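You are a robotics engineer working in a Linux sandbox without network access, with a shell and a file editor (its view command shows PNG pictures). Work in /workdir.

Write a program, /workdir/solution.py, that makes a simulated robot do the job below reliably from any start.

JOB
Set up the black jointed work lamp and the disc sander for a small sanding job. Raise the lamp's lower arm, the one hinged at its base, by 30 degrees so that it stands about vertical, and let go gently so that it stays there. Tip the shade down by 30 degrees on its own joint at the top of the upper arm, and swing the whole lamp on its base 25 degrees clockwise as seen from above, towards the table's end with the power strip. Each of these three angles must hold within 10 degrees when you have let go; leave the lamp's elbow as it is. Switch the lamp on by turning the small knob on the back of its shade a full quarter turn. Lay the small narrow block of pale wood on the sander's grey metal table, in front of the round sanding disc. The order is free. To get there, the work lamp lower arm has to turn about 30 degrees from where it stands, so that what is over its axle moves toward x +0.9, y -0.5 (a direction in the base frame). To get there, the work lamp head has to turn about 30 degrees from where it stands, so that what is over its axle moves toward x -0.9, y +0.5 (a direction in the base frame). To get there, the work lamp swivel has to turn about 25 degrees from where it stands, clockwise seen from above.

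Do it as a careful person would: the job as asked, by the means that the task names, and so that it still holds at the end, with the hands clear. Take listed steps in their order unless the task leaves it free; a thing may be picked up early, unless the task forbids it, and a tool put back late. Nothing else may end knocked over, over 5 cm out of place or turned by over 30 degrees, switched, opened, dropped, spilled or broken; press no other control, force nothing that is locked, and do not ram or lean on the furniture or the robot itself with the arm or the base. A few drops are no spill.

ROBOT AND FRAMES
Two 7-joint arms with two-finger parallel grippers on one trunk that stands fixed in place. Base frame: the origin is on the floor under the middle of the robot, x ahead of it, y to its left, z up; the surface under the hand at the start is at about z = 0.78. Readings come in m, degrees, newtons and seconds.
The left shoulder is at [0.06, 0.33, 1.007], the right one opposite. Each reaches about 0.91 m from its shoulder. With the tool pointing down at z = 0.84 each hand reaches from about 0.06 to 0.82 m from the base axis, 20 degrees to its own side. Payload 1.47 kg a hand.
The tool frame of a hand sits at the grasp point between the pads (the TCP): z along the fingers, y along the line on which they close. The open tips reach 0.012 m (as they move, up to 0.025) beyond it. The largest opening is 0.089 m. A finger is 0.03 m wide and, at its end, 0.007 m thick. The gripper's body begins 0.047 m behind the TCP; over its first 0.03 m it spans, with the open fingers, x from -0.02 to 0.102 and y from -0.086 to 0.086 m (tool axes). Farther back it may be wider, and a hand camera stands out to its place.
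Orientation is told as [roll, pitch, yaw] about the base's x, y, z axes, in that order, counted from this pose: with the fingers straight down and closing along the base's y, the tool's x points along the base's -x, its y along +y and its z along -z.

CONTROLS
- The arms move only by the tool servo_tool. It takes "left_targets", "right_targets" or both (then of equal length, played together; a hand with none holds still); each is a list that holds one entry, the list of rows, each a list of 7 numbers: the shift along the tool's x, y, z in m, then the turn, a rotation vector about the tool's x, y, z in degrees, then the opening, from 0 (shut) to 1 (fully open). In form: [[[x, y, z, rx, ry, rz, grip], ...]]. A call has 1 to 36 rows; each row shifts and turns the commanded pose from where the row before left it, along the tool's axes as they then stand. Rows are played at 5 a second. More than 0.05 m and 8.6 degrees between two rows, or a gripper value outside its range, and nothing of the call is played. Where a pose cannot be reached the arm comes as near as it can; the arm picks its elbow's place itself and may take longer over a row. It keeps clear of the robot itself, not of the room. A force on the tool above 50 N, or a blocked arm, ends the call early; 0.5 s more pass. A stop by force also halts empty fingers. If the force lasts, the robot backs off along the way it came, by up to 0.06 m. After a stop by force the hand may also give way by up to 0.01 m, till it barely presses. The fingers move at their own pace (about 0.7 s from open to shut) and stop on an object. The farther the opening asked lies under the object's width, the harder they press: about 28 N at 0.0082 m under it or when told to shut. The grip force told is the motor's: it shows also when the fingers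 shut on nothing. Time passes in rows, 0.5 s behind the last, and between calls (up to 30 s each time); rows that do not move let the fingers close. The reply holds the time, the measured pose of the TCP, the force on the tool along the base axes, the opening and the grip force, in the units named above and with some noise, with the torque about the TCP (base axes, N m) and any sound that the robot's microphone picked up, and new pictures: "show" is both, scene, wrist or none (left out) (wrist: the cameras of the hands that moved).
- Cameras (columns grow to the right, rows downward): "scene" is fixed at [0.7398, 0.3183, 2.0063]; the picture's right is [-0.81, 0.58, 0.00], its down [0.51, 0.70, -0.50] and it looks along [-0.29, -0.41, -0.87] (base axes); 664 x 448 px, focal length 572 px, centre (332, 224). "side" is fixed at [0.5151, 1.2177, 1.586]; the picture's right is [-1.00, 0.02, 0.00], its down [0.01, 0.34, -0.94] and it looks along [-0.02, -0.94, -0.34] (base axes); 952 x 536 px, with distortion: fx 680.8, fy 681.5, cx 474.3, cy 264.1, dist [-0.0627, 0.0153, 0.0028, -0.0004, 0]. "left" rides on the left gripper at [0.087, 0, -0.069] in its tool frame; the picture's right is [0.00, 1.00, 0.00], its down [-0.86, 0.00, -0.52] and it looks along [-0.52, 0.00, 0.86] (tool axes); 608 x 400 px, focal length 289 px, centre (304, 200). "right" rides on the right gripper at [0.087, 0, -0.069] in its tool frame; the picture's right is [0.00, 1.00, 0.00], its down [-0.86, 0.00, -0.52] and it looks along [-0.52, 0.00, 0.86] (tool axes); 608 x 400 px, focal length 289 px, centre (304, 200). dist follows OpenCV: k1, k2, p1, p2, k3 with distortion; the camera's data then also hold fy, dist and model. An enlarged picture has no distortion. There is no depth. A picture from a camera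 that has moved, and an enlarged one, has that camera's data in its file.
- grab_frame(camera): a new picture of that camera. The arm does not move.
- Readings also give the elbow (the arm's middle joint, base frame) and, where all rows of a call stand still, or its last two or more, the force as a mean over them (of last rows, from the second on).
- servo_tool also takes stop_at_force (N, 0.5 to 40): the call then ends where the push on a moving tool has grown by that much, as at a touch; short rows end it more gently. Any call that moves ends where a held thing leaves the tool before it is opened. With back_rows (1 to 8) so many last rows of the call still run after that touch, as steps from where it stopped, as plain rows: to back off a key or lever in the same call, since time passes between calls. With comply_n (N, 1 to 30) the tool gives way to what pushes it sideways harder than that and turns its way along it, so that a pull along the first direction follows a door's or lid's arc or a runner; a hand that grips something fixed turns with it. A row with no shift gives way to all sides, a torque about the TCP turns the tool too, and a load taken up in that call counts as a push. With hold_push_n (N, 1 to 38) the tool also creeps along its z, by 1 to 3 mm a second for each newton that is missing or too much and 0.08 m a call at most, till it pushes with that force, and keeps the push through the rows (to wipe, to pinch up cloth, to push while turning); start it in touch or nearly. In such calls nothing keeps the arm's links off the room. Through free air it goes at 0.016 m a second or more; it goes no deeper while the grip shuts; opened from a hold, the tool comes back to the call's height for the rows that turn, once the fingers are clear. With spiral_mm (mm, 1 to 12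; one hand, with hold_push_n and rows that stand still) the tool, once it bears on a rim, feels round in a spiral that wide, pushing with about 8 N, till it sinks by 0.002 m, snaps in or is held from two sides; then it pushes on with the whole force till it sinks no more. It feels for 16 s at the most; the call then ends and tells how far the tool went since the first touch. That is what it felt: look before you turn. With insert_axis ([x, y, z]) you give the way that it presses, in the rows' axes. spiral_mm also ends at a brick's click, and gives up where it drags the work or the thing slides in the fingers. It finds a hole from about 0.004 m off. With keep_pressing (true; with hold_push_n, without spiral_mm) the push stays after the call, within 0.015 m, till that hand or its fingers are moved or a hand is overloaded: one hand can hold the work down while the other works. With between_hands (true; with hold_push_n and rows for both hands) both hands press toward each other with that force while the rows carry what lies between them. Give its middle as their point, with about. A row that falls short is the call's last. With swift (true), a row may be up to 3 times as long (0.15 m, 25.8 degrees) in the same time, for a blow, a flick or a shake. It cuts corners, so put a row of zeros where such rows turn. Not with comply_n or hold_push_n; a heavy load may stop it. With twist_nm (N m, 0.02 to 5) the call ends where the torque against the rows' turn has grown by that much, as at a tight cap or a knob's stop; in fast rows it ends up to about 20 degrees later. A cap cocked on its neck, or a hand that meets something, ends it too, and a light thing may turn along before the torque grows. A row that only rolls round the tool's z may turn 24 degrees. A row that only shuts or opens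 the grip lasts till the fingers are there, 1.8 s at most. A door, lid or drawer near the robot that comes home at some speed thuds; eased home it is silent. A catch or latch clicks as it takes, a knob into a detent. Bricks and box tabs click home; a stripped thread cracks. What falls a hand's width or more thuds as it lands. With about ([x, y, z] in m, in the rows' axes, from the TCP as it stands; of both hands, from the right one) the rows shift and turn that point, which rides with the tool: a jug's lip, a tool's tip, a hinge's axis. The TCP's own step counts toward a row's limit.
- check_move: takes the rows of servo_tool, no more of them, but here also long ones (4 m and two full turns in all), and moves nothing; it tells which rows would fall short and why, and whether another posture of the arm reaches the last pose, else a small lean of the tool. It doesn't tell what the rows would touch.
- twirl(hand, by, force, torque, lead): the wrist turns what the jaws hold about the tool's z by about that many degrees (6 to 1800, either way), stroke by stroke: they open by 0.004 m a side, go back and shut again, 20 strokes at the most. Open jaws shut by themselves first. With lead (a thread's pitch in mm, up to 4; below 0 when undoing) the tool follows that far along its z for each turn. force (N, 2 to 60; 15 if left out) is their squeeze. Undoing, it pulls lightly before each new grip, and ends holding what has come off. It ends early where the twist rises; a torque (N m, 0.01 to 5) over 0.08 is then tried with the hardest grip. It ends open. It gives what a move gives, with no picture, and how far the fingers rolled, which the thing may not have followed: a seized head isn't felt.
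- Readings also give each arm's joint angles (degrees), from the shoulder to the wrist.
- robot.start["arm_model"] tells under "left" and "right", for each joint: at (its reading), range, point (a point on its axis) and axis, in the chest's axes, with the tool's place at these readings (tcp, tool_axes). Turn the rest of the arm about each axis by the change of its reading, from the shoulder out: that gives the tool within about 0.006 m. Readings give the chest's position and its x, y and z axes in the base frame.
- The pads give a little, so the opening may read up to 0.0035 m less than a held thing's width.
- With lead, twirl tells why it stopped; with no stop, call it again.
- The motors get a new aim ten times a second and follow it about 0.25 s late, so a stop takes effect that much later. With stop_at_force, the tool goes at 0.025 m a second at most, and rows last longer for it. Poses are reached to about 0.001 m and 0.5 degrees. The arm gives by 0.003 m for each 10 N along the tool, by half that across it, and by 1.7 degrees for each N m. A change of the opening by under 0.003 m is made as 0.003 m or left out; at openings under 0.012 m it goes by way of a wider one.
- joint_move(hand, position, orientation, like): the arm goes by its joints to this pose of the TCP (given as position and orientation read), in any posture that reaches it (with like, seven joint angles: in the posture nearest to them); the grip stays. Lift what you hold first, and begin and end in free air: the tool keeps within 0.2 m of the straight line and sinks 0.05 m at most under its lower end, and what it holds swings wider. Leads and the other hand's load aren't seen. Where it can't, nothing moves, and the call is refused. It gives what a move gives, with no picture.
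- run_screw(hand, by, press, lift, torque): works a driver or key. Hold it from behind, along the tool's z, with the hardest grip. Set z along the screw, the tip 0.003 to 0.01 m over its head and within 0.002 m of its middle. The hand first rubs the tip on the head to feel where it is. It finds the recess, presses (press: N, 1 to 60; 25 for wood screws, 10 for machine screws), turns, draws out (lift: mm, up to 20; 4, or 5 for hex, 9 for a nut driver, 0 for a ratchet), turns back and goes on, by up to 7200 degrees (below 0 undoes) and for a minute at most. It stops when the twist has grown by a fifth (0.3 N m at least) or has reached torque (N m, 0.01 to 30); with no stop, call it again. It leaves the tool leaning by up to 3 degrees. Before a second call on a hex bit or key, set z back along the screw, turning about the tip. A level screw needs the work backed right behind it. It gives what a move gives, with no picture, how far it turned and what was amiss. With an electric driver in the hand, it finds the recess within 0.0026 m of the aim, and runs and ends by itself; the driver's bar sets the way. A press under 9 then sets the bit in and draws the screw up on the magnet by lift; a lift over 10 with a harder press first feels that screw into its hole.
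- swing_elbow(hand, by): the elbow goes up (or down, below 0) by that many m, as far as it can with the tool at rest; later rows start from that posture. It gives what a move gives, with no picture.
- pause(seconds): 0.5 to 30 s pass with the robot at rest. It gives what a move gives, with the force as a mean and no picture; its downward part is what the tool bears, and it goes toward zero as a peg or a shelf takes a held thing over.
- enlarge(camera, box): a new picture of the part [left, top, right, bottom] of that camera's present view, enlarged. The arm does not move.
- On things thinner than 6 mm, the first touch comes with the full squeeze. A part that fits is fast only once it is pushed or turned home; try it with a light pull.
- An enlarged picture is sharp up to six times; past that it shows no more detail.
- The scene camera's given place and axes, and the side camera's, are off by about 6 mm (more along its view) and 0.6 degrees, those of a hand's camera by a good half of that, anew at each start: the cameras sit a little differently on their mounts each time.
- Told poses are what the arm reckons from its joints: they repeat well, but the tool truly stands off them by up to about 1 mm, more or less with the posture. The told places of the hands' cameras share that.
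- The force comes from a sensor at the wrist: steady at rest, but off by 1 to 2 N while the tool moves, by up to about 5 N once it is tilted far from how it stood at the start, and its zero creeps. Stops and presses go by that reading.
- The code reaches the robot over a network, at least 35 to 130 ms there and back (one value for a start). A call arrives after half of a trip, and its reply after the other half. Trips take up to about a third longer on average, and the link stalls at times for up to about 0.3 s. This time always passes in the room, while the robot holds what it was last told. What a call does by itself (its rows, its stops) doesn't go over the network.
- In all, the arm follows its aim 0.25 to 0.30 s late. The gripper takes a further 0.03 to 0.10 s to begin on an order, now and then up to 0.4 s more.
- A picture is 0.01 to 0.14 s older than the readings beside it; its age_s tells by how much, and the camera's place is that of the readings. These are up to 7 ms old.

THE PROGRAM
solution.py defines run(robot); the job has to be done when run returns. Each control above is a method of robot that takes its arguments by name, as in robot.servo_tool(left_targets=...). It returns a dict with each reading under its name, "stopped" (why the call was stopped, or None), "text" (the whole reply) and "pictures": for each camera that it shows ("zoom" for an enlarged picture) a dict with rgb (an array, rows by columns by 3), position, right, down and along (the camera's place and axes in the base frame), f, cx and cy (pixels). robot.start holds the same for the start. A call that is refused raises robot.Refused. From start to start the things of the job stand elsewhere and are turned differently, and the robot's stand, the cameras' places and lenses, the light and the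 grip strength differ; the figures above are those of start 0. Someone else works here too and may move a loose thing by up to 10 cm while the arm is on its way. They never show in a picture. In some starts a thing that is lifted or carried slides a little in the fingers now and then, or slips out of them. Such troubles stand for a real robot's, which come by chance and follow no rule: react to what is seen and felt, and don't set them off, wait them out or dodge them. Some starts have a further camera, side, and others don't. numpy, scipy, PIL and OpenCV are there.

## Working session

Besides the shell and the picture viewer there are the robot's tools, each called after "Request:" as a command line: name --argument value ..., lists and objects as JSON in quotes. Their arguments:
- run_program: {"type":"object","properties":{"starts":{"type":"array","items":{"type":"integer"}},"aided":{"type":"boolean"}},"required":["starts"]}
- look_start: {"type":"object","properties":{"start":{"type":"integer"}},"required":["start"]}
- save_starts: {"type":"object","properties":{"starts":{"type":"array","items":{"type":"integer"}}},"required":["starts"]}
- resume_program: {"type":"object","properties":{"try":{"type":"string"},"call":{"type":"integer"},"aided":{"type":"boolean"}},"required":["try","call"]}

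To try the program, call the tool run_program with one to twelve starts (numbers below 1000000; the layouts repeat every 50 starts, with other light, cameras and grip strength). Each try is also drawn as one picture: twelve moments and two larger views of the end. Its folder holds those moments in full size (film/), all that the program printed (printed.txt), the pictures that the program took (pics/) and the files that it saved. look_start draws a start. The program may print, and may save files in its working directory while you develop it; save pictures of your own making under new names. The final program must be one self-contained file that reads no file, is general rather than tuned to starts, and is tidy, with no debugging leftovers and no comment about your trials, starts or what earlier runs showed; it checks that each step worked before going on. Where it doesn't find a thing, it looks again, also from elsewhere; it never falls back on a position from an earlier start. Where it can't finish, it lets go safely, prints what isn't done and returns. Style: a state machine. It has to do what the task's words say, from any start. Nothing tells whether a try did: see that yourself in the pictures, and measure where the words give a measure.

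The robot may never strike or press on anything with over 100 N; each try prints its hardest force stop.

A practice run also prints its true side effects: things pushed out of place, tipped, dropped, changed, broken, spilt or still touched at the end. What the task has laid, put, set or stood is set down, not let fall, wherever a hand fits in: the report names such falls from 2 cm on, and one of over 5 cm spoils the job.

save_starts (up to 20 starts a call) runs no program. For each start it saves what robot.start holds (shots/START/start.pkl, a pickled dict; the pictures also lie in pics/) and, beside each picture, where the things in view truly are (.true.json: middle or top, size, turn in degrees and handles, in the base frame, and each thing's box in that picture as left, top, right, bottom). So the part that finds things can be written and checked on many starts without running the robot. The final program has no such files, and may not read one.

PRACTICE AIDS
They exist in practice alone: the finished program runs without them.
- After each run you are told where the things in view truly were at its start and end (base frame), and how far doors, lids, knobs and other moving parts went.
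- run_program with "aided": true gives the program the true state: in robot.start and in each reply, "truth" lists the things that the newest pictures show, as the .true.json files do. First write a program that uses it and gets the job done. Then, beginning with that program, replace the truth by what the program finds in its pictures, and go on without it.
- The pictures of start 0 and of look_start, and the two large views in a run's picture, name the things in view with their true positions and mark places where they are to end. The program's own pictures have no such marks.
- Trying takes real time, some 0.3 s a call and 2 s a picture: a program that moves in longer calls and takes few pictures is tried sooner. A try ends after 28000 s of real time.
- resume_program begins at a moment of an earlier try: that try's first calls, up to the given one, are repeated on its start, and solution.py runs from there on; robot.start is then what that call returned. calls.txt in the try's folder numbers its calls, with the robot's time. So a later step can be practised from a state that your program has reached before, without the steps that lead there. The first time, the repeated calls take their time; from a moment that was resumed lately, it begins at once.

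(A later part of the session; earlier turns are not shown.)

```bash
cd /workdir; ls; ls dev; cat dev/mk.sh; wc -l dev/part1.py dev/part2.py dev/dbg.py dev/x4.py
```

```text
dev
pics
runs
shots
solution.py
start0
a.jpg
box.py
common.py
cover.py
crop.py
dbg.py
e1.py
e2.py
e3.py
e4.py
e5.py
fit0.py
kin.py
lib.py
m_left0.jpg
m_left1.jpg
m_right0.jpg
m_right1.jpg
m_scene0.jpg
m_scene1.jpg
margin.py
margin2.py
mk.sh
mont.py
o1
o2
ov.py
p1.py
p10.py
p2.py
p3.py
p4.py
p5.py
p6.py
p7.py
p8.py
p9.py
part1.py
part1_v1.py
part1_v2.py
part1_v3.py
part2.py
part2_v1.py
part2_v2.py
part2_v3.py
plan.py
reach.py
shape.json
shape.py
t1.py
t2.py
t3.py
t4.py
t_y.py
v1.py
v2.py
x1.py
x2.py
x3.py
x4.py
cd /workdir/dev; cat part1.py part2.py dbg.py $1 > ../solution.py; cd ..; python3 -c "import solution"
  403 dev/part1.py
  619 dev/part2.py
   43 dev/dbg.py
   41 dev/x4.py
 1106 total
```

```bash
cd /workdir; cat dev/part1.py
```

```text
"""Set up the work lamp and lay the wood block on the disc sander's table.

Lamp, sander and block are found by fitting their outlines to the pictures. The left hand turns
the knob and tips the shade; the right hand steers the lamp by its lower arm and carries the
block. Lengths are in metres, angles in degrees, poses are 4 x 4 matrices in the base frame.
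"""
from collections import Counter, namedtuple
from copy import deepcopy
from itertools import product

import cv2
import numpy as np
from scipy.spatial.transform import Rotation

X, Y, Z = np.eye(3)
ORIGIN = np.zeros(3)
BENCH_HEIGHT = 0.78


# ------------------------------------------------------------------------------------ geometry

def unit(vector):
    return np.asarray(vector, float) / np.linalg.norm(vector)


def pose_of(position, axes):
    pose = np.eye(4)
    pose[:3, :3], pose[:3, 3] = axes, position
    return pose


def shift(offset):
    return pose_of(offset, np.eye(3))


def turn(axis, angle, pivot=ORIGIN):
    axes = cv2.Rodrigues(unit(axis) * np.radians(angle))[0]
    return pose_of(pivot - axes @ pivot, axes)


def frame(position, z, x_hint):
    """The pose with the given z axis whose x axis is nearest to x_hint."""
    z = unit(z)
    x = unit(x_hint - z * np.dot(x_hint, z))
    return pose_of(position, np.column_stack([x, np.cross(z, x), z]))


def move(pose, points):
    return np.asarray(points) @ pose[:3, :3].T + pose[:3, 3]


def offset_between(start, end):
    """Shift and rotation vector that lead from one pose to another, in the first one's axes."""
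    relative = np.linalg.inv(start) @ end
    return relative[:3, 3], Rotation.from_matrix(relative[:3, :3]).as_rotvec(degrees=True)


def azimuth(vector):
    return np.degrees(np.arctan2(vector[1], vector[0]))


def wrap(angle):
    return (angle + 180) % 360 - 180


def lathe(origin, axis, profile, count=32):
    """Points on a body of revolution; profile lists (distance along the axis, radius)."""
    pose = frame(origin, axis, X if abs(unit(axis)[0]) < 0.9 else Y)
    angles = np.linspace(0, 2 * np.pi, count, endpoint=False)
    return move(pose, [(r * np.cos(a), r * np.sin(a), h) for h, r in profile for a in angles])


# -------------------------------------------------------------------------------------- shapes

# A part is a convex "solid", an edge "line", or a dark "rod" of some radius, on one of the bodies.
Part = namedtuple("Part", "body kind points radius", defaults=[0.0])


class Shape:
    """A thing's parts, how its bodies hang together and what its outline looks like.

    A thing's state is x, y, z, yaw and then its joint angles. `contrast` rates a step in
    (brightness, warmth, greenness) from the inner to the outer side of the outline.
    """

    def __init__(self, parts, contrast, hinges=()):
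        self.parts, self.contrast, self.hinges = parts, contrast, hinges
        ends = np.cumsum([len(part.points) for part in parts])
        self.indices = np.split(np.arange(ends[-1]), ends[:-1])

    def bodies(self, state):
        poses = [shift(state[:3]) @ turn(Z, state[3])]
        for pivot, angle in zip(self.hinges, state[4:]):
            poses.append(poses[-1] @ turn(Y, angle, pivot))
        return poses

    def points(self, state):
        poses = self.bodies(state)
        return np.vstack([move(poses[part.body], part.points) for part in self.parts])


def purple_contrast(step):
    return np.hypot(0.7 * step[..., 0].clip(0), 2.5 * step[..., 2].clip(0))


def dark_contrast(step):
    return np.hypot(np.where(step[..., 0] > 0, 1.0, 0.6) * step[..., 0], 1.5 * step[..., 1])


def warm_contrast(step):
    return np.hypot(1.5 * step[..., 1].clip(max=0), 2.5 * step[..., 2].clip(0))


def yellow_contrast(step):
    return -2.5 * step[..., 2].clip(max=0)


# The lamp's own frame: origin under its post, x along its arms, hinges about y.
SWIVEL, LOWER, ELBOW, HEAD = 3, 4, 5, 6
LOWER_ARM, SHADE = 1, 3
FOOT_PIVOT = np.array([0, 0, 0.05])
ELBOW_PIVOT = np.array([0.1637, -0.0149, 0.306])
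HEAD_PIVOT = np.array([0.3608, 0, 0.515])
KNOB_FOOT = np.array([0.4956, -0.0537, 0.504])
KNOB_AXIS = unit([0.379, -0.685, 0.622])
DOME_CENTRE = KNOB_FOOT - 0.151 * KNOB_AXIS
DOME_RADIUS = 0.1


def lamp_shape():
    parts = [Part(0, "solid", lathe(ORIGIN, Z, [(0.024, 0.0163), (0.05, 0.0163)], 12))]
    for body, start, end in ((1, FOOT_PIVOT, ELBOW_PIVOT), (2, ELBOW_PIVOT, HEAD_PIVOT)):
        apart = 0.012 * unit(np.cross(Y, end - start))
        parts += [Part(body, "rod", [start + side, end + side], 0.0035) for side in (apart, -apart)]
        parts.append(Part(body, "solid", lathe(end, Y, [(-0.011, 0.0165), (0.0115, 0.0165)], 16)))
    dome = [(h, 0.098 * np.sqrt(1 - (h / 0.101) ** 2))
            for h in (0, 0.015, 0.03, 0.045, 0.06, 0.072, 0.082, 0.09)]
    parts += [
        Part(SHADE, "solid", lathe(DOME_CENTRE, KNOB_AXIS, dome, 40)),
        Part(SHADE, "solid", lathe(KNOB_FOOT, -KNOB_AXIS, [(0, 0.008), (0.009, 0.03), (0.054, 0.0333)])),
        Part(SHADE, "solid", lathe(KNOB_FOOT, KNOB_AXIS, [(0, 0.0065), (0.016, 0.0065)], 12)),
        Part(SHADE, "rod", [HEAD_PIVOT, KNOB_FOOT - 0.0325 * KNOB_AXIS], 0.0065)]
    return Shape(parts, dark_contrast, hinges=(FOOT_PIVOT, ELBOW_PIVOT, HEAD_PIVOT))


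def sander_shape():
    """The table's two panels and the disc; origin in the middle of its top, x to the disc."""
    front, back, side = -0.0544, 0.054, 0.0965
    slot_front, slot_back = -0.0156, -0.001
    panels = [[(slot_front, side), (slot_front, -side), (front, -side), (front, side), (slot_front, side)],
              [(back, -side), (slot_back, -side), (slot_back, side), (back, side)]]
    disc = [(0.063, 0.012 + 0.085 * np.cos(angle), 0.04 + 0.085 * np.sin(angle))
            for angle in np.linspace(-0.2, np.pi + 0.2, 25)]
    lines = [[(x, y, 0) for x, y in panel] for panel in panels] + [disc]
    return Shape([Part(0, "line", line) for line in lines], purple_contrast)


def block_shape(roll):
    """A prism with slanted ends on one of its long faces; origin under its middle, x along it."""
    corners = move(turn(X, roll), [(side * x, side * 0.0137, z)
                                   for side in (-1, 1) for x in (0.0362, -0.0257) for z in (-0.0125, 0.0125)])
    return Shape([Part(0, "solid", corners - corners[:, 2].min() * Z)], warm_contrast)


LAMP, SANDER = lamp_shape(), sander_shape()
BLOCKS = [block_shape(roll) for roll in (0, 90, 180, 270)]
CLEANER = Shape([Part(0, "solid", list(product((-0.0365, 0.0365), (-0.024, 0.024), (0, 0.039))))],
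                yellow_contrast)


# -------------------------------------------------------------------------------------- vision

CAMERAS = ("scene", "side", "left", "right")
MOUNT_SPREAD = np.concatenate([[0.005] * 3 + [0.5] * 3] * 2 + [[0.0025] * 3 + [0.3] * 3] * 2)
HAND_CAMERA = frame([0.087, 0, -0.069], [-0.517, 0, 0.856], Y)

# Marks along an outline: each lies `share` of the way between two of the shape's points.
Marks = namedtuple("Marks", "first second share normal radius pixel depth")


class View:
    """An undistorted picture with its camera, whose mounting error can be corrected."""

    def __init__(self, camera, picture, opening=None):
        self.camera = CAMERAS.index(camera)
        self.focal = picture["f"]
        self.centre = np.array([picture["cx"], picture["cy"]]) - 0.5
        rgb = picture["rgb"]
        if picture.get("dist") is not None:
            lens, plain = (np.array([[self.focal, 0, self.centre[0]], [0, fy, self.centre[1]], [0, 0, 1]])
                           for fy in (picture["fy"], self.focal))
            rgb = cv2.undistort(rgb, lens, np.array(picture["dist"], float), None, plain)
        self.colour = cv2.GaussianBlur(rgb.astype(np.float32), (0, 0), 0.6) + 12
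        red, green, blue = cv2.split(self.colour)
        self.features = np.log(np.dstack([self.colour.mean(2), red / blue, green / np.sqrt(red * blue)]))
        self.free = np.zeros(rgb.shape[:2], np.uint8)
        self.free[3:-3, 3:-3] = 1
        if opening is not None:
            self._hide_fingers(opening)
        self.told = frame(picture["position"], picture["along"], np.array(picture["right"]))
        self.pose = self.told

    def _hide_fingers(self, opening):
        self.pose = HAND_CAMERA
        inner, tip = opening / 2 - 0.003, 0.028 - 1.6 * opening ** 2
        sections = ((tip, inner + 0.014), (-0.04, inner + 0.05))
        for side in (-1, 1):
            corners = [(x, side * y, z) for z, outer in sections
                       for x in (-0.019, 0.019) for y in (inner, outer)]
            pixels = self.project(np.array(corners))[0].astype(np.int32)
            cv2.fillConvexPoly(self.free, cv2.convexHull(pixels), 0)

    def correct(self, mounts):
        error = mounts[6 * self.camera:][:6]
        self.pose = self.told @ pose_of(error[:3], cv2.Rodrigues(np.radians(error[3:]))[0])

    def project(self, points):
        local = (points - self.pose[:3, 3]) @ self.pose[:3, :3]
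        depth = np.maximum(local[..., 2], 0.02)
        return self.centre + self.focal * local[..., :2] / depth[..., None], depth

    def shows(self, points):
        """Whether most of the points are in the picture and not behind the fingers."""
        return self.free[self.cell(self.project(points)[0])].mean() > 0.7

    def cell(self, pixels):
        """Row and column of each pixel; those outside the picture land on its unused border."""
        cells = np.clip(np.rint(pixels), 0, np.array(self.free.shape[::-1]) - 1).astype(int)
        return cells[..., 1], cells[..., 0]

    def sample(self, pixels):
        return cv2.remap(self.features, pixels.astype(np.float32), None, cv2.INTER_LINEAR,
                         borderMode=cv2.BORDER_REPLICATE)

    def edge_maps(self, contrast, directions=16):
        """For each direction, how much better than usual there an edge facing that way is near."""
        slope_x, slope_y = (cv2.Sobel(self.features, -1, *order) / 3 for order in ((1, 0), (0, 1)))
        maps = []
        for angle in np.arange(directions) * 2 * np.pi / directions:
            across = slope_x * np.cos(angle) + slope_y * np.sin(angle)
            along = slope_y * np.cos(angle) - slope_x * np.sin(angle)
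            strength = contrast(across) ** 2
            edges = (strength / (strength + 4 * (along ** 2).sum(2) + 0.2 ** 2)) ** 2 * self.free
            near = cv2.GaussianBlur(cv2.dilate(edges.astype(np.float32), np.ones((3, 3))), (0, 0), 1.5)
            maps.append((near - cv2.blur(near, (41, 41))) * self.free)
        return np.array(maps)


def between(points, marks):
    return points[marks.first] * (1 - marks.share) + points[marks.second] * marks.share


def outline(shape, points, view, gap=5.0):
    """Marks every few pixels along the outline that the shape shows in a view."""
    pixels, depth = view.project(points)
    columns, hulls = [], []
    for number, (part, path) in enumerate(zip(shape.parts, shape.indices)):
        if part.kind == "solid":
            hull = cv2.convexHull(pixels[path].astype(np.float32), returnPoints=False)[:, 0]
            path = path[np.r_[hull, hull[0]]]
        sides = np.diff(pixels[path], axis=0)
        lengths = np.linalg.norm(sides, axis=1) + 1e-9
        normals = sides[:, ::-1] * [1, -1] / lengths[:, None]
        if part.kind == "solid":
            hulls.append((number, normals, (pixels[path[:-1]] * normals).sum(1)))
        run = np.r_[0, np.cumsum(lengths)]
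        count = int(np.clip(run[-1] / gap, 2, 70))
        stations = (np.arange(count) + 0.5) * run[-1] / count
        side = np.searchsorted(run, stations) - 1
        first, second, share = path[side], path[side + 1], (stations - run[side]) / lengths[side]
        share = share * depth[first] / (share * depth[first] + (1 - share) * depth[second])
        columns.append((first, second, share[:, None], normals[side],
                        np.full(count, part.radius), np.full(count, number)))
    *fields, owner = map(np.concatenate, zip(*columns))
    marks = Marks(*fields, None, None)
    marks = Marks(*fields, *view.project(between(points, marks)))
    shown = (view.free[view.cell(marks.pixel)] > 0) & (marks.depth > 0.04)
    for number, normals, bounds in hulls:
        shown &= (owner == number) | ((marks.pixel @ normals.T - bounds).max(1) > 1.5)
    return Marks(*(field[shown] for field in marks))


def match(shape, marks, view, reach):
    """For each mark, how many pixels off along its normal the real edge lies, and how surely."""
    spread = np.maximum(reach * view.focal / marks.depth, 1.0)[:, None]
    offsets = spread * np.linspace(-2.5, 2.5, 41)
    normal = marks.normal[:, None]
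    tangent = 1.5 * normal[..., ::-1] * [1, -1]

    def features_at(extra):
        pixels = marks.pixel[:, None] + normal * (offsets + extra[:, None])[..., None]
        return (view.sample(pixels - tangent) + view.sample(pixels + tangent)) / 2

    width = marks.radius * view.focal / marks.depth
    rod = width > 0
    inner, outer = np.where(rod, np.maximum(width - 1, 0), -1), np.where(rod, width + 1.2, 1)
    step = features_at(outer) - features_at(inner)
    ridge = np.minimum(step, features_at(-outer) - features_at(-inner))[..., 0].clip(0)
    response = np.where(rod[:, None], ridge, shape.contrast(step))
    middle = response[:, 1:-1]
    peaks = np.pad(middle * ((middle >= response[:, :-2]) & (middle > response[:, 2:])), ((0, 0), (1, 1)))
    weights = (peaks ** 2 / (peaks ** 2 + 0.15 ** 2)) ** 2 * (1 + peaks)
    weights *= np.exp(-0.5 * (offsets / spread) ** 2)
    total = weights.sum(1) + 1e-9
    return (weights * offsets).sum(1) / total, weights.max(1) / (total + 0.3)


class Track:
    """A Kalman estimate of one thing's state together with the cameras' mounting errors."""

    def __init__(self, shape, state, spread, cameras_from=None):
        self.shape, self.size = shape, len(state)
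        self.vector = np.r_[state, np.zeros_like(MOUNT_SPREAD)]
        self.covariance = np.diag(np.r_[spread, MOUNT_SPREAD] ** 2)
        if cameras_from is not None:
            known = len(MOUNT_SPREAD)
            self.vector[-known:] = cameras_from.mounts
            self.covariance[-known:, -known:] = cameras_from.covariance[-known:, -known:]
        self.support = 0.0

    @property
    def state(self):
        return self.vector[:self.size].copy()

    @property
    def mounts(self):
        return self.vector[self.size:]

    def body(self, number=0):
        return self.shape.bodies(self.state)[number]

    def expect(self, state, spread):
        """The thing has been moved to about this state."""
        self.vector[:self.size] = state
        self.covariance[:self.size, :self.size] += np.diag(np.square(spread))

    def observe(self, views, reach=0.006):
        """Fit the outline to the views; support becomes the share of it that lies on edges."""
        prior, prior_information = self.vector.copy(), np.linalg.inv(self.covariance)
        for scale in np.geomspace(reach, 0.001, 12):
            information = prior_information.copy()
            gradient = prior_information @ (prior - self.vector)
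            sureness = [[0.0]]
            for view in views:
                view.correct(self.mounts)
                marks = outline(self.shape, self.shape.points(self.state), view)
                if len(marks.first) < 8:
                    continue
                offsets, sure = match(self.shape, marks, view, scale)
                slopes = self._slopes(marks, view)
                noise = np.maximum(0.7, 0.0007 * view.focal / marks.depth)
                weights = sure / noise ** 2 * min(1.0, 60 / len(sure))
                information += slopes.T @ (slopes * weights[:, None])
                gradient += slopes.T @ (weights * offsets)
                sureness.append(np.minimum(sure / 0.5, 1))
            self.vector = self.vector + np.linalg.solve(information, gradient)
        self.covariance = np.linalg.inv(information)
        self.support = np.concatenate(sureness).mean()

    def _slopes(self, marks, view):
        """How each mark moves along its normal with each entry of the estimate."""
        slopes = np.zeros((len(marks.first), len(self.vector)))
        for entry in np.r_[:self.size, self.size + 6 * view.camera + np.arange(6)]:
            nudged = self.vector.copy()
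            nudged[entry] += 1e-5
            view.correct(nudged[self.size:])
            pixels = view.project(between(self.shape.points(nudged[:self.size]), marks))[0]
            slopes[:, entry] = ((pixels - marks.pixel) * marks.normal).sum(1) / 1e-5
        view.correct(self.mounts)
        return slopes


def candidates(shape, views, centre, extent, yaws, step, count=5):
    """The best distinct states within `extent` (x, y) of the state `centre`, at these yaws."""
    maps = [view.edge_maps(shape.contrast) for view in views]
    cells = (np.arange(20) - 9.5) * step
    shifts = np.array(list(product(cells, cells, [0])))
    tiles = [20 * step * (np.arange(n) - (n - 1) / 2) for n in np.ceil(np.divide(extent, 10 * step))]
    states, scores = [], []
    for dx, dy, yaw in product(*tiles, yaws):
        state = np.r_[centre[:3] + np.array([dx, dy, 0]), yaw, centre[4:]]
        points, score = shape.points(state), np.zeros(len(shifts))
        for view, edges in zip(views, maps):
            marks = outline(shape, points, view)
            facing = np.rint(azimuth(marks.normal.T) / 360 * len(edges)).astype(int) % len(edges)
            rows, columns = view.cell(view.project(between(points, marks) + shifts[:, None])[0])
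            score += edges[facing, rows, columns].sum(1) / (len(facing) + 10)
        states.append(np.r_[state[:3] + shifts[score.argmax()], state[3:]])
        scores.append(score.max())
    best = []
    for number in np.argsort(scores)[::-1]:
        state = states[number]
        if len(best) < count and all(np.linalg.norm(state[:2] - other[:2]) > 4 * step for other in best):
            best.append(state)
    return best


def best_fit(tracks, views, reach, least_support):
    """The track that fits the views best, or None if even that one fits badly."""
    for track in tracks:
        track.observe(views, reach)
    good = [track for track in tracks if track.support >= least_support]
    return max(good, key=lambda track: track.support, default=None)
```

```bash
cd /workdir; sed -n 1,420p dev/part2.py
```

```text
# ---------------------------------------------------------------------------------------- arms

FINGERS_DOWN = frame(ORIGIN, -Z, -X)
FULL_OPENING = 0.089
TIP_LENGTH = 0.025
LONGEST_HOP = np.array([70, 70, 70, 70, 70, 70, 130])


class Trouble(Exception):
    """A step did not go as planned."""


class Hand:
    """One arm: its latest readings, its kinematics and its moves."""

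    def __init__(self, robot, side):
        self.robot, self.side = robot, side
        self.grip = 1.0
        self.engaged = self.clicked = False
        self.note(robot.start)
        self.home = self.joints
        model = robot.start["arm_model"][side]
        chest = pose_of(robot.start["chest position"], np.transpose(robot.start["chest axes"]))
        self.zero = np.array(model["at"])
        self.limits = np.transpose(model["range"]) + [[3], [-3]]
        self.pivots = move(chest, model["point"])
        self.axes = model["axis"] @ chest[:3, :3].T
        self.tool = chest @ frame(model["tcp"], model["tool_axes"][2], np.array(model["tool_axes"][0]))

    def note(self, reply):
        def reading(name):
            return np.array(reply[f"{self.side}_{name}"])

        axes = Rotation.from_euler("xyz", reading("orientation"), degrees=True).as_matrix()
        self.pose = pose_of(reading("position"), axes) @ FINGERS_DOWN
        self.force, self.joints = reading("ft_force"), reading("joint angles")
        self.opening = float(reading("opening"))
        self.clicked |= "click" in str(reply.get("heard"))

    def look(self):
        return View(self.side, self.robot.grab_frame(camera=self.side)["pictures"][self.side], self.opening)

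    def forward(self, joints):
        """The tool's pose at these joint angles, and a point on each joint's axis with its direction."""
        link, pivots, axes = np.eye(4), [], []
        for pivot, axis, angle in zip(self.pivots, self.axes, joints - self.zero):
            pivots.append(move(link, pivot))
            axes.append(link[:3, :3] @ axis)
            link = link @ turn(axis, angle, pivot)
        return link @ self.tool, np.array(pivots), np.array(axes)

    def give(self, load):
        """How far the arm bends under a load; it is stiffest along the line from its shoulder."""
        outward = unit(self.pose[:3, 3] - self.pivots[1])
        return 0.0005 * load - 0.00035 * (load @ outward) * outward

    def posture(self, pose, like):
        """Joint angles near `like` that reach the pose, or None."""
        joints = np.clip(like, *self.limits)
        for count in range(160):
            if count < 100:
                joints = joints + 0.05 * (np.clip(like, *self.limits) - joints)
            now, pivots, axes = self.forward(joints)
            jacobian = np.hstack([np.cross(axes, now[:3, 3] - pivots), 0.3 * axes]).T
            offset, rotation = offset_between(now, pose)
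            error = np.r_[now[:3, :3] @ offset, 0.3 * now[:3, :3] @ np.radians(rotation)]
            free = np.ones(7, bool)
            for _ in range(2):
                usable = jacobian * free
                change = np.degrees(usable.T @ np.linalg.solve(usable @ usable.T + 2e-4 * np.eye(6), error))
                free &= np.where(change > 0, joints < self.limits[1] - 0.01, joints > self.limits[0] + 0.01)
            joints = np.clip(joints + change * min(1, 8 / (np.abs(change).max() + 1e-9)), *self.limits)
        return joints if np.linalg.norm(error) < 0.002 else None

    def travel(self, goal):
        """Change posture in hops short enough for the joints to move evenly."""
        if goal is None:
            raise Trouble(f"the {self.side} hand cannot reach there")
        hops = int(np.ceil(np.max(np.abs(goal - self.joints) / LONGEST_HOP) - 0.05))
        for joints in np.linspace(self.joints, goal, hops + 1)[1:]:
            pose = self.forward(joints)[0]
            orientation = Rotation.from_matrix((pose @ FINGERS_DOWN)[:3, :3]).as_euler("xyz", degrees=True)
            reply = self.robot.joint_move(hand=self.side, position=pose[:3, 3].tolist(),
                                          orientation=orientation.tolist(), like=joints.tolist())
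            self.note(reply)
            if reply["stopped"]:
                raise Trouble(reply["stopped"])
        if np.linalg.norm(self.forward(self.joints)[1] - self.forward(goal)[1], axis=1).max() > 0.12:
            raise Trouble(f"the {self.side} arm took another posture")

    def follow(self, poses, step=0.03, swing=7.0, **options):
        """Go through the poses in rows of at most step and swing; tell why it ended early, if so."""
        rows, last = [], self.pose
        for pose in poses:
            offset, rotation = offset_between(last, pose)
            count = int(max(np.linalg.norm(offset) / step, np.linalg.norm(rotation) / swing)) + 1
            for done in np.arange(count) / count:
                ahead = Rotation.from_rotvec(-rotation * done, degrees=True).apply(offset)
                rows.append([*(ahead / count).tolist(), *(rotation / count).tolist(), self.grip])
            last = pose
        return self.play(rows, **options)

    def play(self, rows, **options):
        for first in range(0, len(rows), 36):
            reply = self.robot.servo_tool(**{f"{self.side}_targets": [rows[first:first + 36]]}, **options)
            self.note(reply)
            if reply["stopped"]:
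                return reply["stopped"]
        return None

    def go(self, *poses, within=0.012, **options):
        """Go through the poses and make sure that the hand got there."""
        stopped = self.follow(poses, **options)
        offset, rotation = offset_between(self.pose, poses[-1])
        if stopped or np.linalg.norm(offset) > within or np.linalg.norm(rotation) > 6:
            raise Trouble(stopped or f"the {self.side} hand fell short")

    def rest(self, opening=None):
        """Stand still for steady readings, with the fingers set to an opening if one is given."""
        if opening is not None:
            self.grip = min(opening / FULL_OPENING, 1.0)
        self.play([[0, 0, 0, 0, 0, 0, self.grip]] * 4)

    def withdraw(self, distance):
        self.follow([self.pose @ shift(-distance * Z)], step=0.02)
        self.engaged = False


# ----------------------------------------------------------------------------------------- job

LAMP_CHANGE = np.array([0, 0, 0, -25.0, -30.0, 0, 30.0])
LAMP_TOLERANCE, LAMP_AIM = 10.0, 5.0
LOWER_WHILE_TIPPING = -12.0
JOINT_STEPS = {SWIVEL: "swing the lamp by 25 degrees", LOWER: "raise the lower arm by 30 degrees",
               ELBOW: "leave the elbow as it is", HEAD: "tip the shade by 30 degrees"}
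SWITCH_STEP, BLOCK_STEP = "switch the lamp on", "lay the block on the sander's table"

# Postures of the right arm with its camera on top: viewing the lamp, and elbow up over the sander.
VIEWING_POSTURE = np.array([-7.0, -24, -20, 103, -106, -52, 103])
STEERING_POSTURE = np.array([25.0, 52, -40, 98, -35, -82, 14])

# Room that the bench and the sander take up, as boxes in the frame of the sander's table.
BENCH_FRONT = -0.115
OBSTACLES = np.array([[(BENCH_FRONT, -0.25, -0.2), (0.5, 0.4, -0.093)],
                      [(BENCH_FRONT - 0.03, -0.9, -0.2), (0.5, -0.25, -0.093)],
                      [(0.035, -0.262, -0.1), (0.3, 0.115, -0.07)],
                      [(-0.005, -0.252, -0.07), (0.1, -0.19, -0.008)],
                      [(-0.058, -0.1, -0.028), (0.058, 0.1, 0)],
                      [(0.08, -0.265, -0.1), (0.3, 0.115, 0.062)],
                      [(0.06, -0.11, -0.1), (0.3, 0.115, 0.14)],
                      [(0.085, -0.2, -0.1), (0.2, -0.1, 0.245)],
                      [(0.04, -0.165, 0.165), (0.09, -0.148, 0.185)]])

# The block's way to the table (x, y, yaw in the same frame) and its height over the table's top.
CARRY_WAY = ((0.02, -0.37, -20), (-0.045, -0.3, -15), (-0.045, -0.14, 0))
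CARRY_HEIGHT, CARRY_WRIST = 0.03, -150.0

# A way to hold the block: `hold` is the tool's pose in a level frame under the block's middle.
Grasp = namedtuple("Grasp", "yaw hold opening")


def gripper_points(opening):
    """Points that fill fingers (but for their tips), links, body, camera and wrist."""
    half = opening / 2
    boxes = (((-0.015, 0.015), half + 0.011, (-0.02, 0.005)), ((-0.02, 0.02), half + 0.028, (-0.047, -0.02)),
             ((-0.02, 0.02), half + 0.042, (-0.11, -0.047)), ((0.02, 0.102), 0.03, (-0.11, -0.047)),
             ((-0.04, 0.04), 0.055, (-0.25, -0.077)))
    return np.vstack([list(product(*(np.linspace(low, high, int((high - low) / 0.015) + 2)
                                     for low, high in (x, (-y, y), z)))) for x, y, z in boxes])


class Job:
    """The state machine. Each state does one step, checks it and returns the next state."""

    def __init__(self, robot):
        self.robot = robot
        self.left, self.right = Hand(robot, "left"), Hand(robot, "right")
        self.lamp = self.sander = self.block = self.lamp_goal = self.grasp = None
        self.free_force = np.zeros(3)
        self.carrying = False
        self.knob_stops = 0
        self.obstacles, self.misses = OBSTACLES, []
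        self.visits = Counter()
        self.undone = {SWITCH_STEP, BLOCK_STEP, *(JOINT_STEPS[joint] for joint in (SWIVEL, LOWER, HEAD))}

    def run(self):
        after_trouble = {
            self.take_arm: self.check_lamp, self.swing_lamp: self.check_lamp,
            self.tip_shade: self.check_lamp, self.raise_arm: self.check_lamp,
            self.pick_block: self.find_block, self.place_block: self.find_block}
        state = self.survey
        while state and self.visits[state] < 12:
            self.visits[state] += 1
            try:
                state = state()
            except (Trouble, self.robot.Refused) as trouble:
                print(f"{state.__name__}: {trouble}")
                self.let_go()
                state = after_trouble.get(state, state)
        self.let_go()
        print("Not done: " + "; ".join(sorted(self.undone)) if self.undone else "The job is done.")

    def let_go(self):
        """Put the block back if it is still held, open the hands and draw them clear."""
        if self.carrying and self.holds_block():
            if self.from_table(self.right.pose)[1] > -0.3:
                self.right.follow([self.carry_pose(*stop) for stop in CARRY_WAY[1::-1]])
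            self.set_down(self.right.pose[2, 3] - self.grasp.hold[2, 3] - self.lamp.state[2])
        self.carrying = False
        for hand, opening in ((self.left, 0.04), (self.right, self.grasp.opening if self.grasp else 1)):
            if hand.engaged:
                hand.rest(opening)
                hand.withdraw(0.07)

    # Finding things

    def room_views(self):
        return [View(camera, self.robot.grab_frame(camera=camera)["pictures"][camera])
                for camera in ("scene", "side") if camera in self.robot.start["pictures"]]

    def survey(self):
        """Find lamp and sander; each further visit looks from a different place."""
        retry = self.visits[self.survey] - 1
        if retry:
            self.right.travel(VIEWING_POSTURE + [10 * (-1) ** retry, 0, 0, 0, 0, 0, 0])
            start = self.left.forward(self.left.home)[0]
            self.left.go(shift([-0.02 * retry, 0, 0.02]) @ start @ turn(Z, -12 * retry))
        left, right = self.left.look(), self.right.look()
        if self.lamp is None:
            views = self.room_views() + [left, right]
            states = candidates(LAMP, views, np.array([0.85, -0.2, BENCH_HEIGHT, 0, 0, 0, 0]),
                                (0.16, 0.32), range(120, 181, 3), 0.008)
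            tracks = [Track(LAMP, state, [0.02, 0.02, 0.004, 4, 1, 1, 1]) for state in states]
            self.lamp = best_fit(tracks, views, 0.008, 0.65)
            if self.lamp is None:
                raise Trouble("the lamp is not to be seen")
        states = candidates(SANDER, [left], np.array([0.45, 0.15, BENCH_HEIGHT + 0.093, 0]),
                            (0.15, 0.25), range(-24, 25, 3), 0.004)
        tracks = [Track(SANDER, state, [0.02, 0.02, 0.004, 4], self.lamp) for state in states]
        self.sander = best_fit(tracks, [left], 0.004, 0.8)
        if self.sander is None:
            raise Trouble("the sander's table is not to be seen")
        return self.switch_on

    def watch_lamp(self, views, expected=None):
        """Update the lamp's state from new views, after a move that should have led to `expected`."""
        before = self.lamp.state
        if expected is None:
            guesses, spread, reach = [before], [0, 0, 0, 0.2, 0.1, 0.1, 0.2], 0.006
        else:
            nudges = 7 * np.eye(7)[[SWIVEL, LOWER, HEAD]]
            guesses = [expected, before, (expected + before) / 2, *(expected + nudges), *(expected - nudges)]
            spread, reach = [0, 0, 0, 4, 3, 1, 4], 0.01
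        tracks = [deepcopy(self.lamp) for _ in guesses]
        for track, guess in zip(tracks, guesses):
            track.expect(guess, spread)
        best = best_fit(tracks, views, reach, 0.5)
        if best is None:
            raise Trouble("the lamp is not where it should be")
        self.lamp = best

    def lamp_error(self):
        return self.lamp.state - self.lamp_goal

    # The switch

    def at_knob(self, distance, roll):
        """The left hand's pose on the knob's axis; at roll -90 its camera is on top."""
        facing = frame(KNOB_FOOT + distance * KNOB_AXIS, -KNOB_AXIS, np.cross(Z, KNOB_AXIS))
        return self.lamp.body(SHADE) @ facing @ turn(Z, roll)

    def switch_on(self):
        """Turn the knob to its stop. Views at two rolls take out the camera's mounting error."""
        hand = self.left
        hand.grip = 1.0
        for distance, roll in ((0.09, 0), (0.07, -90)):
            hand.go(self.at_knob(distance, roll))
            hand.rest()
            self.watch_lamp([hand.look()])
        if self.lamp_goal is None:
            self.lamp_goal = self.lamp.state + LAMP_CHANGE
        hand.rest(0.04)
        hand.engaged = True
        hand.go(self.at_knob(0.03, -90), within=0.004, stop_at_force=5)
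        hand.rest(0)
        if not 0.008 < hand.opening < 0.022:
            raise Trouble("the knob is not between the fingers")
        held = hand.pose
        hand.go(held @ turn(Z, 88), swing=5)
        if hand.follow([held @ turn(Z, 104)], swing=1.5, twist_nm=0.12):
            self.knob_stops += 1
        hand.rest(0.04)
        if self.knob_stops + hand.clicked < 2 and not (hand.clicked and self.visits[self.switch_on] > 1):
            raise Trouble("the knob's click or stop is still missing")
        self.undone.discard(SWITCH_STEP)
        hand.withdraw(0.05)
        hand.go(shift([-0.05, 0.09, 0]) @ self.at_knob(0.08, -70))
        return self.take_arm

    # The lamp's joints

    def arm_grasp(self):
        """The right hand's pose round both bars of the lower arm, turned away from the sander."""
        along = unit(ELBOW_PIVOT - FOOT_PIVOT)
        aside = np.clip(133.6 - self.lamp.state[SWIVEL], -15, 0)
        grasp = turn(along, aside, FOOT_PIVOT) @ frame(FOOT_PIVOT + 0.22 * along, -Y, along)
        return self.lamp.body(LOWER_ARM) @ grasp @ turn(Y, -3) @ shift(-0.005 * Z)

    def arm_standoff(self):
        return self.arm_grasp() @ shift([0.07, 0, -0.19]) @ turn(Y, -15)

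    def take_arm(self):
        hand = self.right
        hand.travel(VIEWING_POSTURE)
        self.watch_lamp(self.room_views() + [hand.look()], self.lamp.state)
        hand.travel(hand.posture(self.arm_standoff(), STEERING_POSTURE))
        self.watch_lamp([hand.look()])
        hand.engaged = True
        hand.go(self.arm_grasp() @ shift(-0.06 * Z))
        hand.go(self.arm_grasp(), stop_at_force=6)
        hand.rest()
        self.free_force = hand.force
        hand.rest(0)
        if not 0.022 < hand.opening < 0.045:
            raise Trouble("the lamp's arm is not between the fingers")
        return self.swing_lamp if self.lamp_error()[HEAD] < -LAMP_AIM else self.raise_arm

    def steer(self, *waypoints):
        """Lead the held lamp through (swivel, lower arm) offsets from its goal, then ease off.

        Every short call starts from the measured pose, which makes up for the arm's give, and
        the hand yields to loads across the lamp's plane, which would only strain its hinges.
        """
        hand, state = self.right, self.lamp.state
        link = self.lamp.body(LOWER_ARM)
        hold = np.linalg.inv(link) @ hand.pose
        path = []
        for offsets in waypoints:
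            goal = state.copy()
            goal[[SWIVEL, LOWER]] = self.lamp_goal[[SWIVEL, LOWER]] + offsets
            path += list(np.linspace(state, goal, int(np.abs(goal - state).max() / 4) + 2)[1:])
            state = goal
        for reached in path + [state]:
            self.lamp.expect(reached, np.zeros(7))
            link = self.lamp.body(LOWER_ARM)
            hand.go(link @ hold, within=0.04, step=0.006, swing=1.5)
            across = (hand.force - self.free_force) @ link[:3, 1]
            hold[1, 3] += 0.0002 * (across - np.clip(across, -8, 8))
        for _ in range(3):
            load = hand.force - self.free_force
            load -= link[:3, 1] * (load @ link[:3, 1])
            if np.linalg.norm(load) > 4:
                hand.follow([shift(0.0004 * load) @ hand.pose], step=0.004)
        self.watch_lamp(self.room_views() + [self.left.look()], state)

    def swing_lamp(self):
        """Swing the lamp, lifting the shade over the sander but keeping it in the left hand's reach."""
        lower = LOWER_WHILE_TIPPING - LAMP_CHANGE[LOWER]
        self.steer((0.6 * self.lamp_error()[SWIVEL], lower), (0, lower))
        if np.abs(self.lamp_error()[[SWIVEL, LOWER]] - (0, lower)).max() > LAMP_TOLERANCE:
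            raise Trouble("the lamp did not follow the hand")
        return self.tip_shade

    def tip_shade(self):
        """Push the dome round its hinge with shut fingertips, aiming at the elbow to spare it."""
        hand, state = self.left, self.lamp.state
        outward = unit((DOME_CENTRE - ELBOW_PIVOT) * [1, 0, 1])
        spot = DOME_CENTRE + DOME_RADIUS * outward
        direction = self.lamp.body(SHADE - 1)[:3, :3] @ -outward
        states = np.tile(state, (11, 1))
        states[:, HEAD] = np.linspace(state[HEAD], self.lamp_goal[HEAD], 11)
        arc = [frame(move(LAMP.bodies(each)[SHADE], spot) - TIP_LENGTH * direction, direction, Z)
               for each in states]
        hand.grip = 0.0
        hand.go(arc[0] @ shift(-0.07 * Z), arc[0] @ shift(-0.02 * Z))
        hand.engaged = True
        hand.go(*arc, step=0.004, within=0.02, stop_at_force=35)
        hand.withdraw(0.09)
        hand.rest(FULL_OPENING)
        self.watch_lamp(self.room_views() + [hand.look()], states[-1])
        return self.tip_shade if self.lamp_error()[HEAD] < -LAMP_AIM else self.raise_arm

    def raise_arm(self):
        """Stop just short of upright, where the hand would lose its leverage on the swivel."""
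        for _ in range(3):
            self.steer((1, 1.5))
            if np.abs(self.lamp_error()[[SWIVEL, LOWER]]).max() < LAMP_AIM - 1:
                break
        self.right.rest(FULL_OPENING)
        self.right.withdraw(0.07)
        return self.check_lamp

    def check_lamp(self):
        """With both hands off the lamp, measure its angles and take hold again if one is off."""
        hand = self.right
        if np.abs(hand.joints - VIEWING_POSTURE).max() > 30:
            if np.linalg.norm(hand.pose[:3, 3] - self.arm_grasp()[:3, 3]) < 0.15:
                hand.go(self.arm_standoff(), within=0.04)
        hand.travel(VIEWING_POSTURE + [-8 * (self.visits[self.check_lamp] % 2), 0, 0, 0, 0, 0, 0])
        self.watch_lamp(self.room_views() + [self.left.look(), hand.look()], self.lamp.state)
        error = self.lamp_error()
        for joint, step in JOINT_STEPS.items():
            (self.undone.add if abs(error[joint]) > LAMP_TOLERANCE else self.undone.discard)(step)
        if max(abs(error[SWIVEL]), abs(error[LOWER]), -error[HEAD]) > LAMP_AIM:
            if self.visits[self.check_lamp] < 3 or np.abs(error[[SWIVEL, LOWER]]).max() > LAMP_TOLERANCE:
                return self.take_arm
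        return self.make_room

    def make_room(self):
        """Turn the left arm aside, so that the right one can work over the sander's table."""
        self.left.travel(self.left.home - [45, 0, 0, 0, 0, 0, 0])
        return self.find_block

    # The block

    def over_table(self, x, y, height, yaw=0, hold=FINGERS_DOWN):
        """A pose of the right hand, placed in the frame of the sander's table."""
        return self.sander.body() @ shift([x, y, height]) @ turn(Z, yaw) @ hold
```

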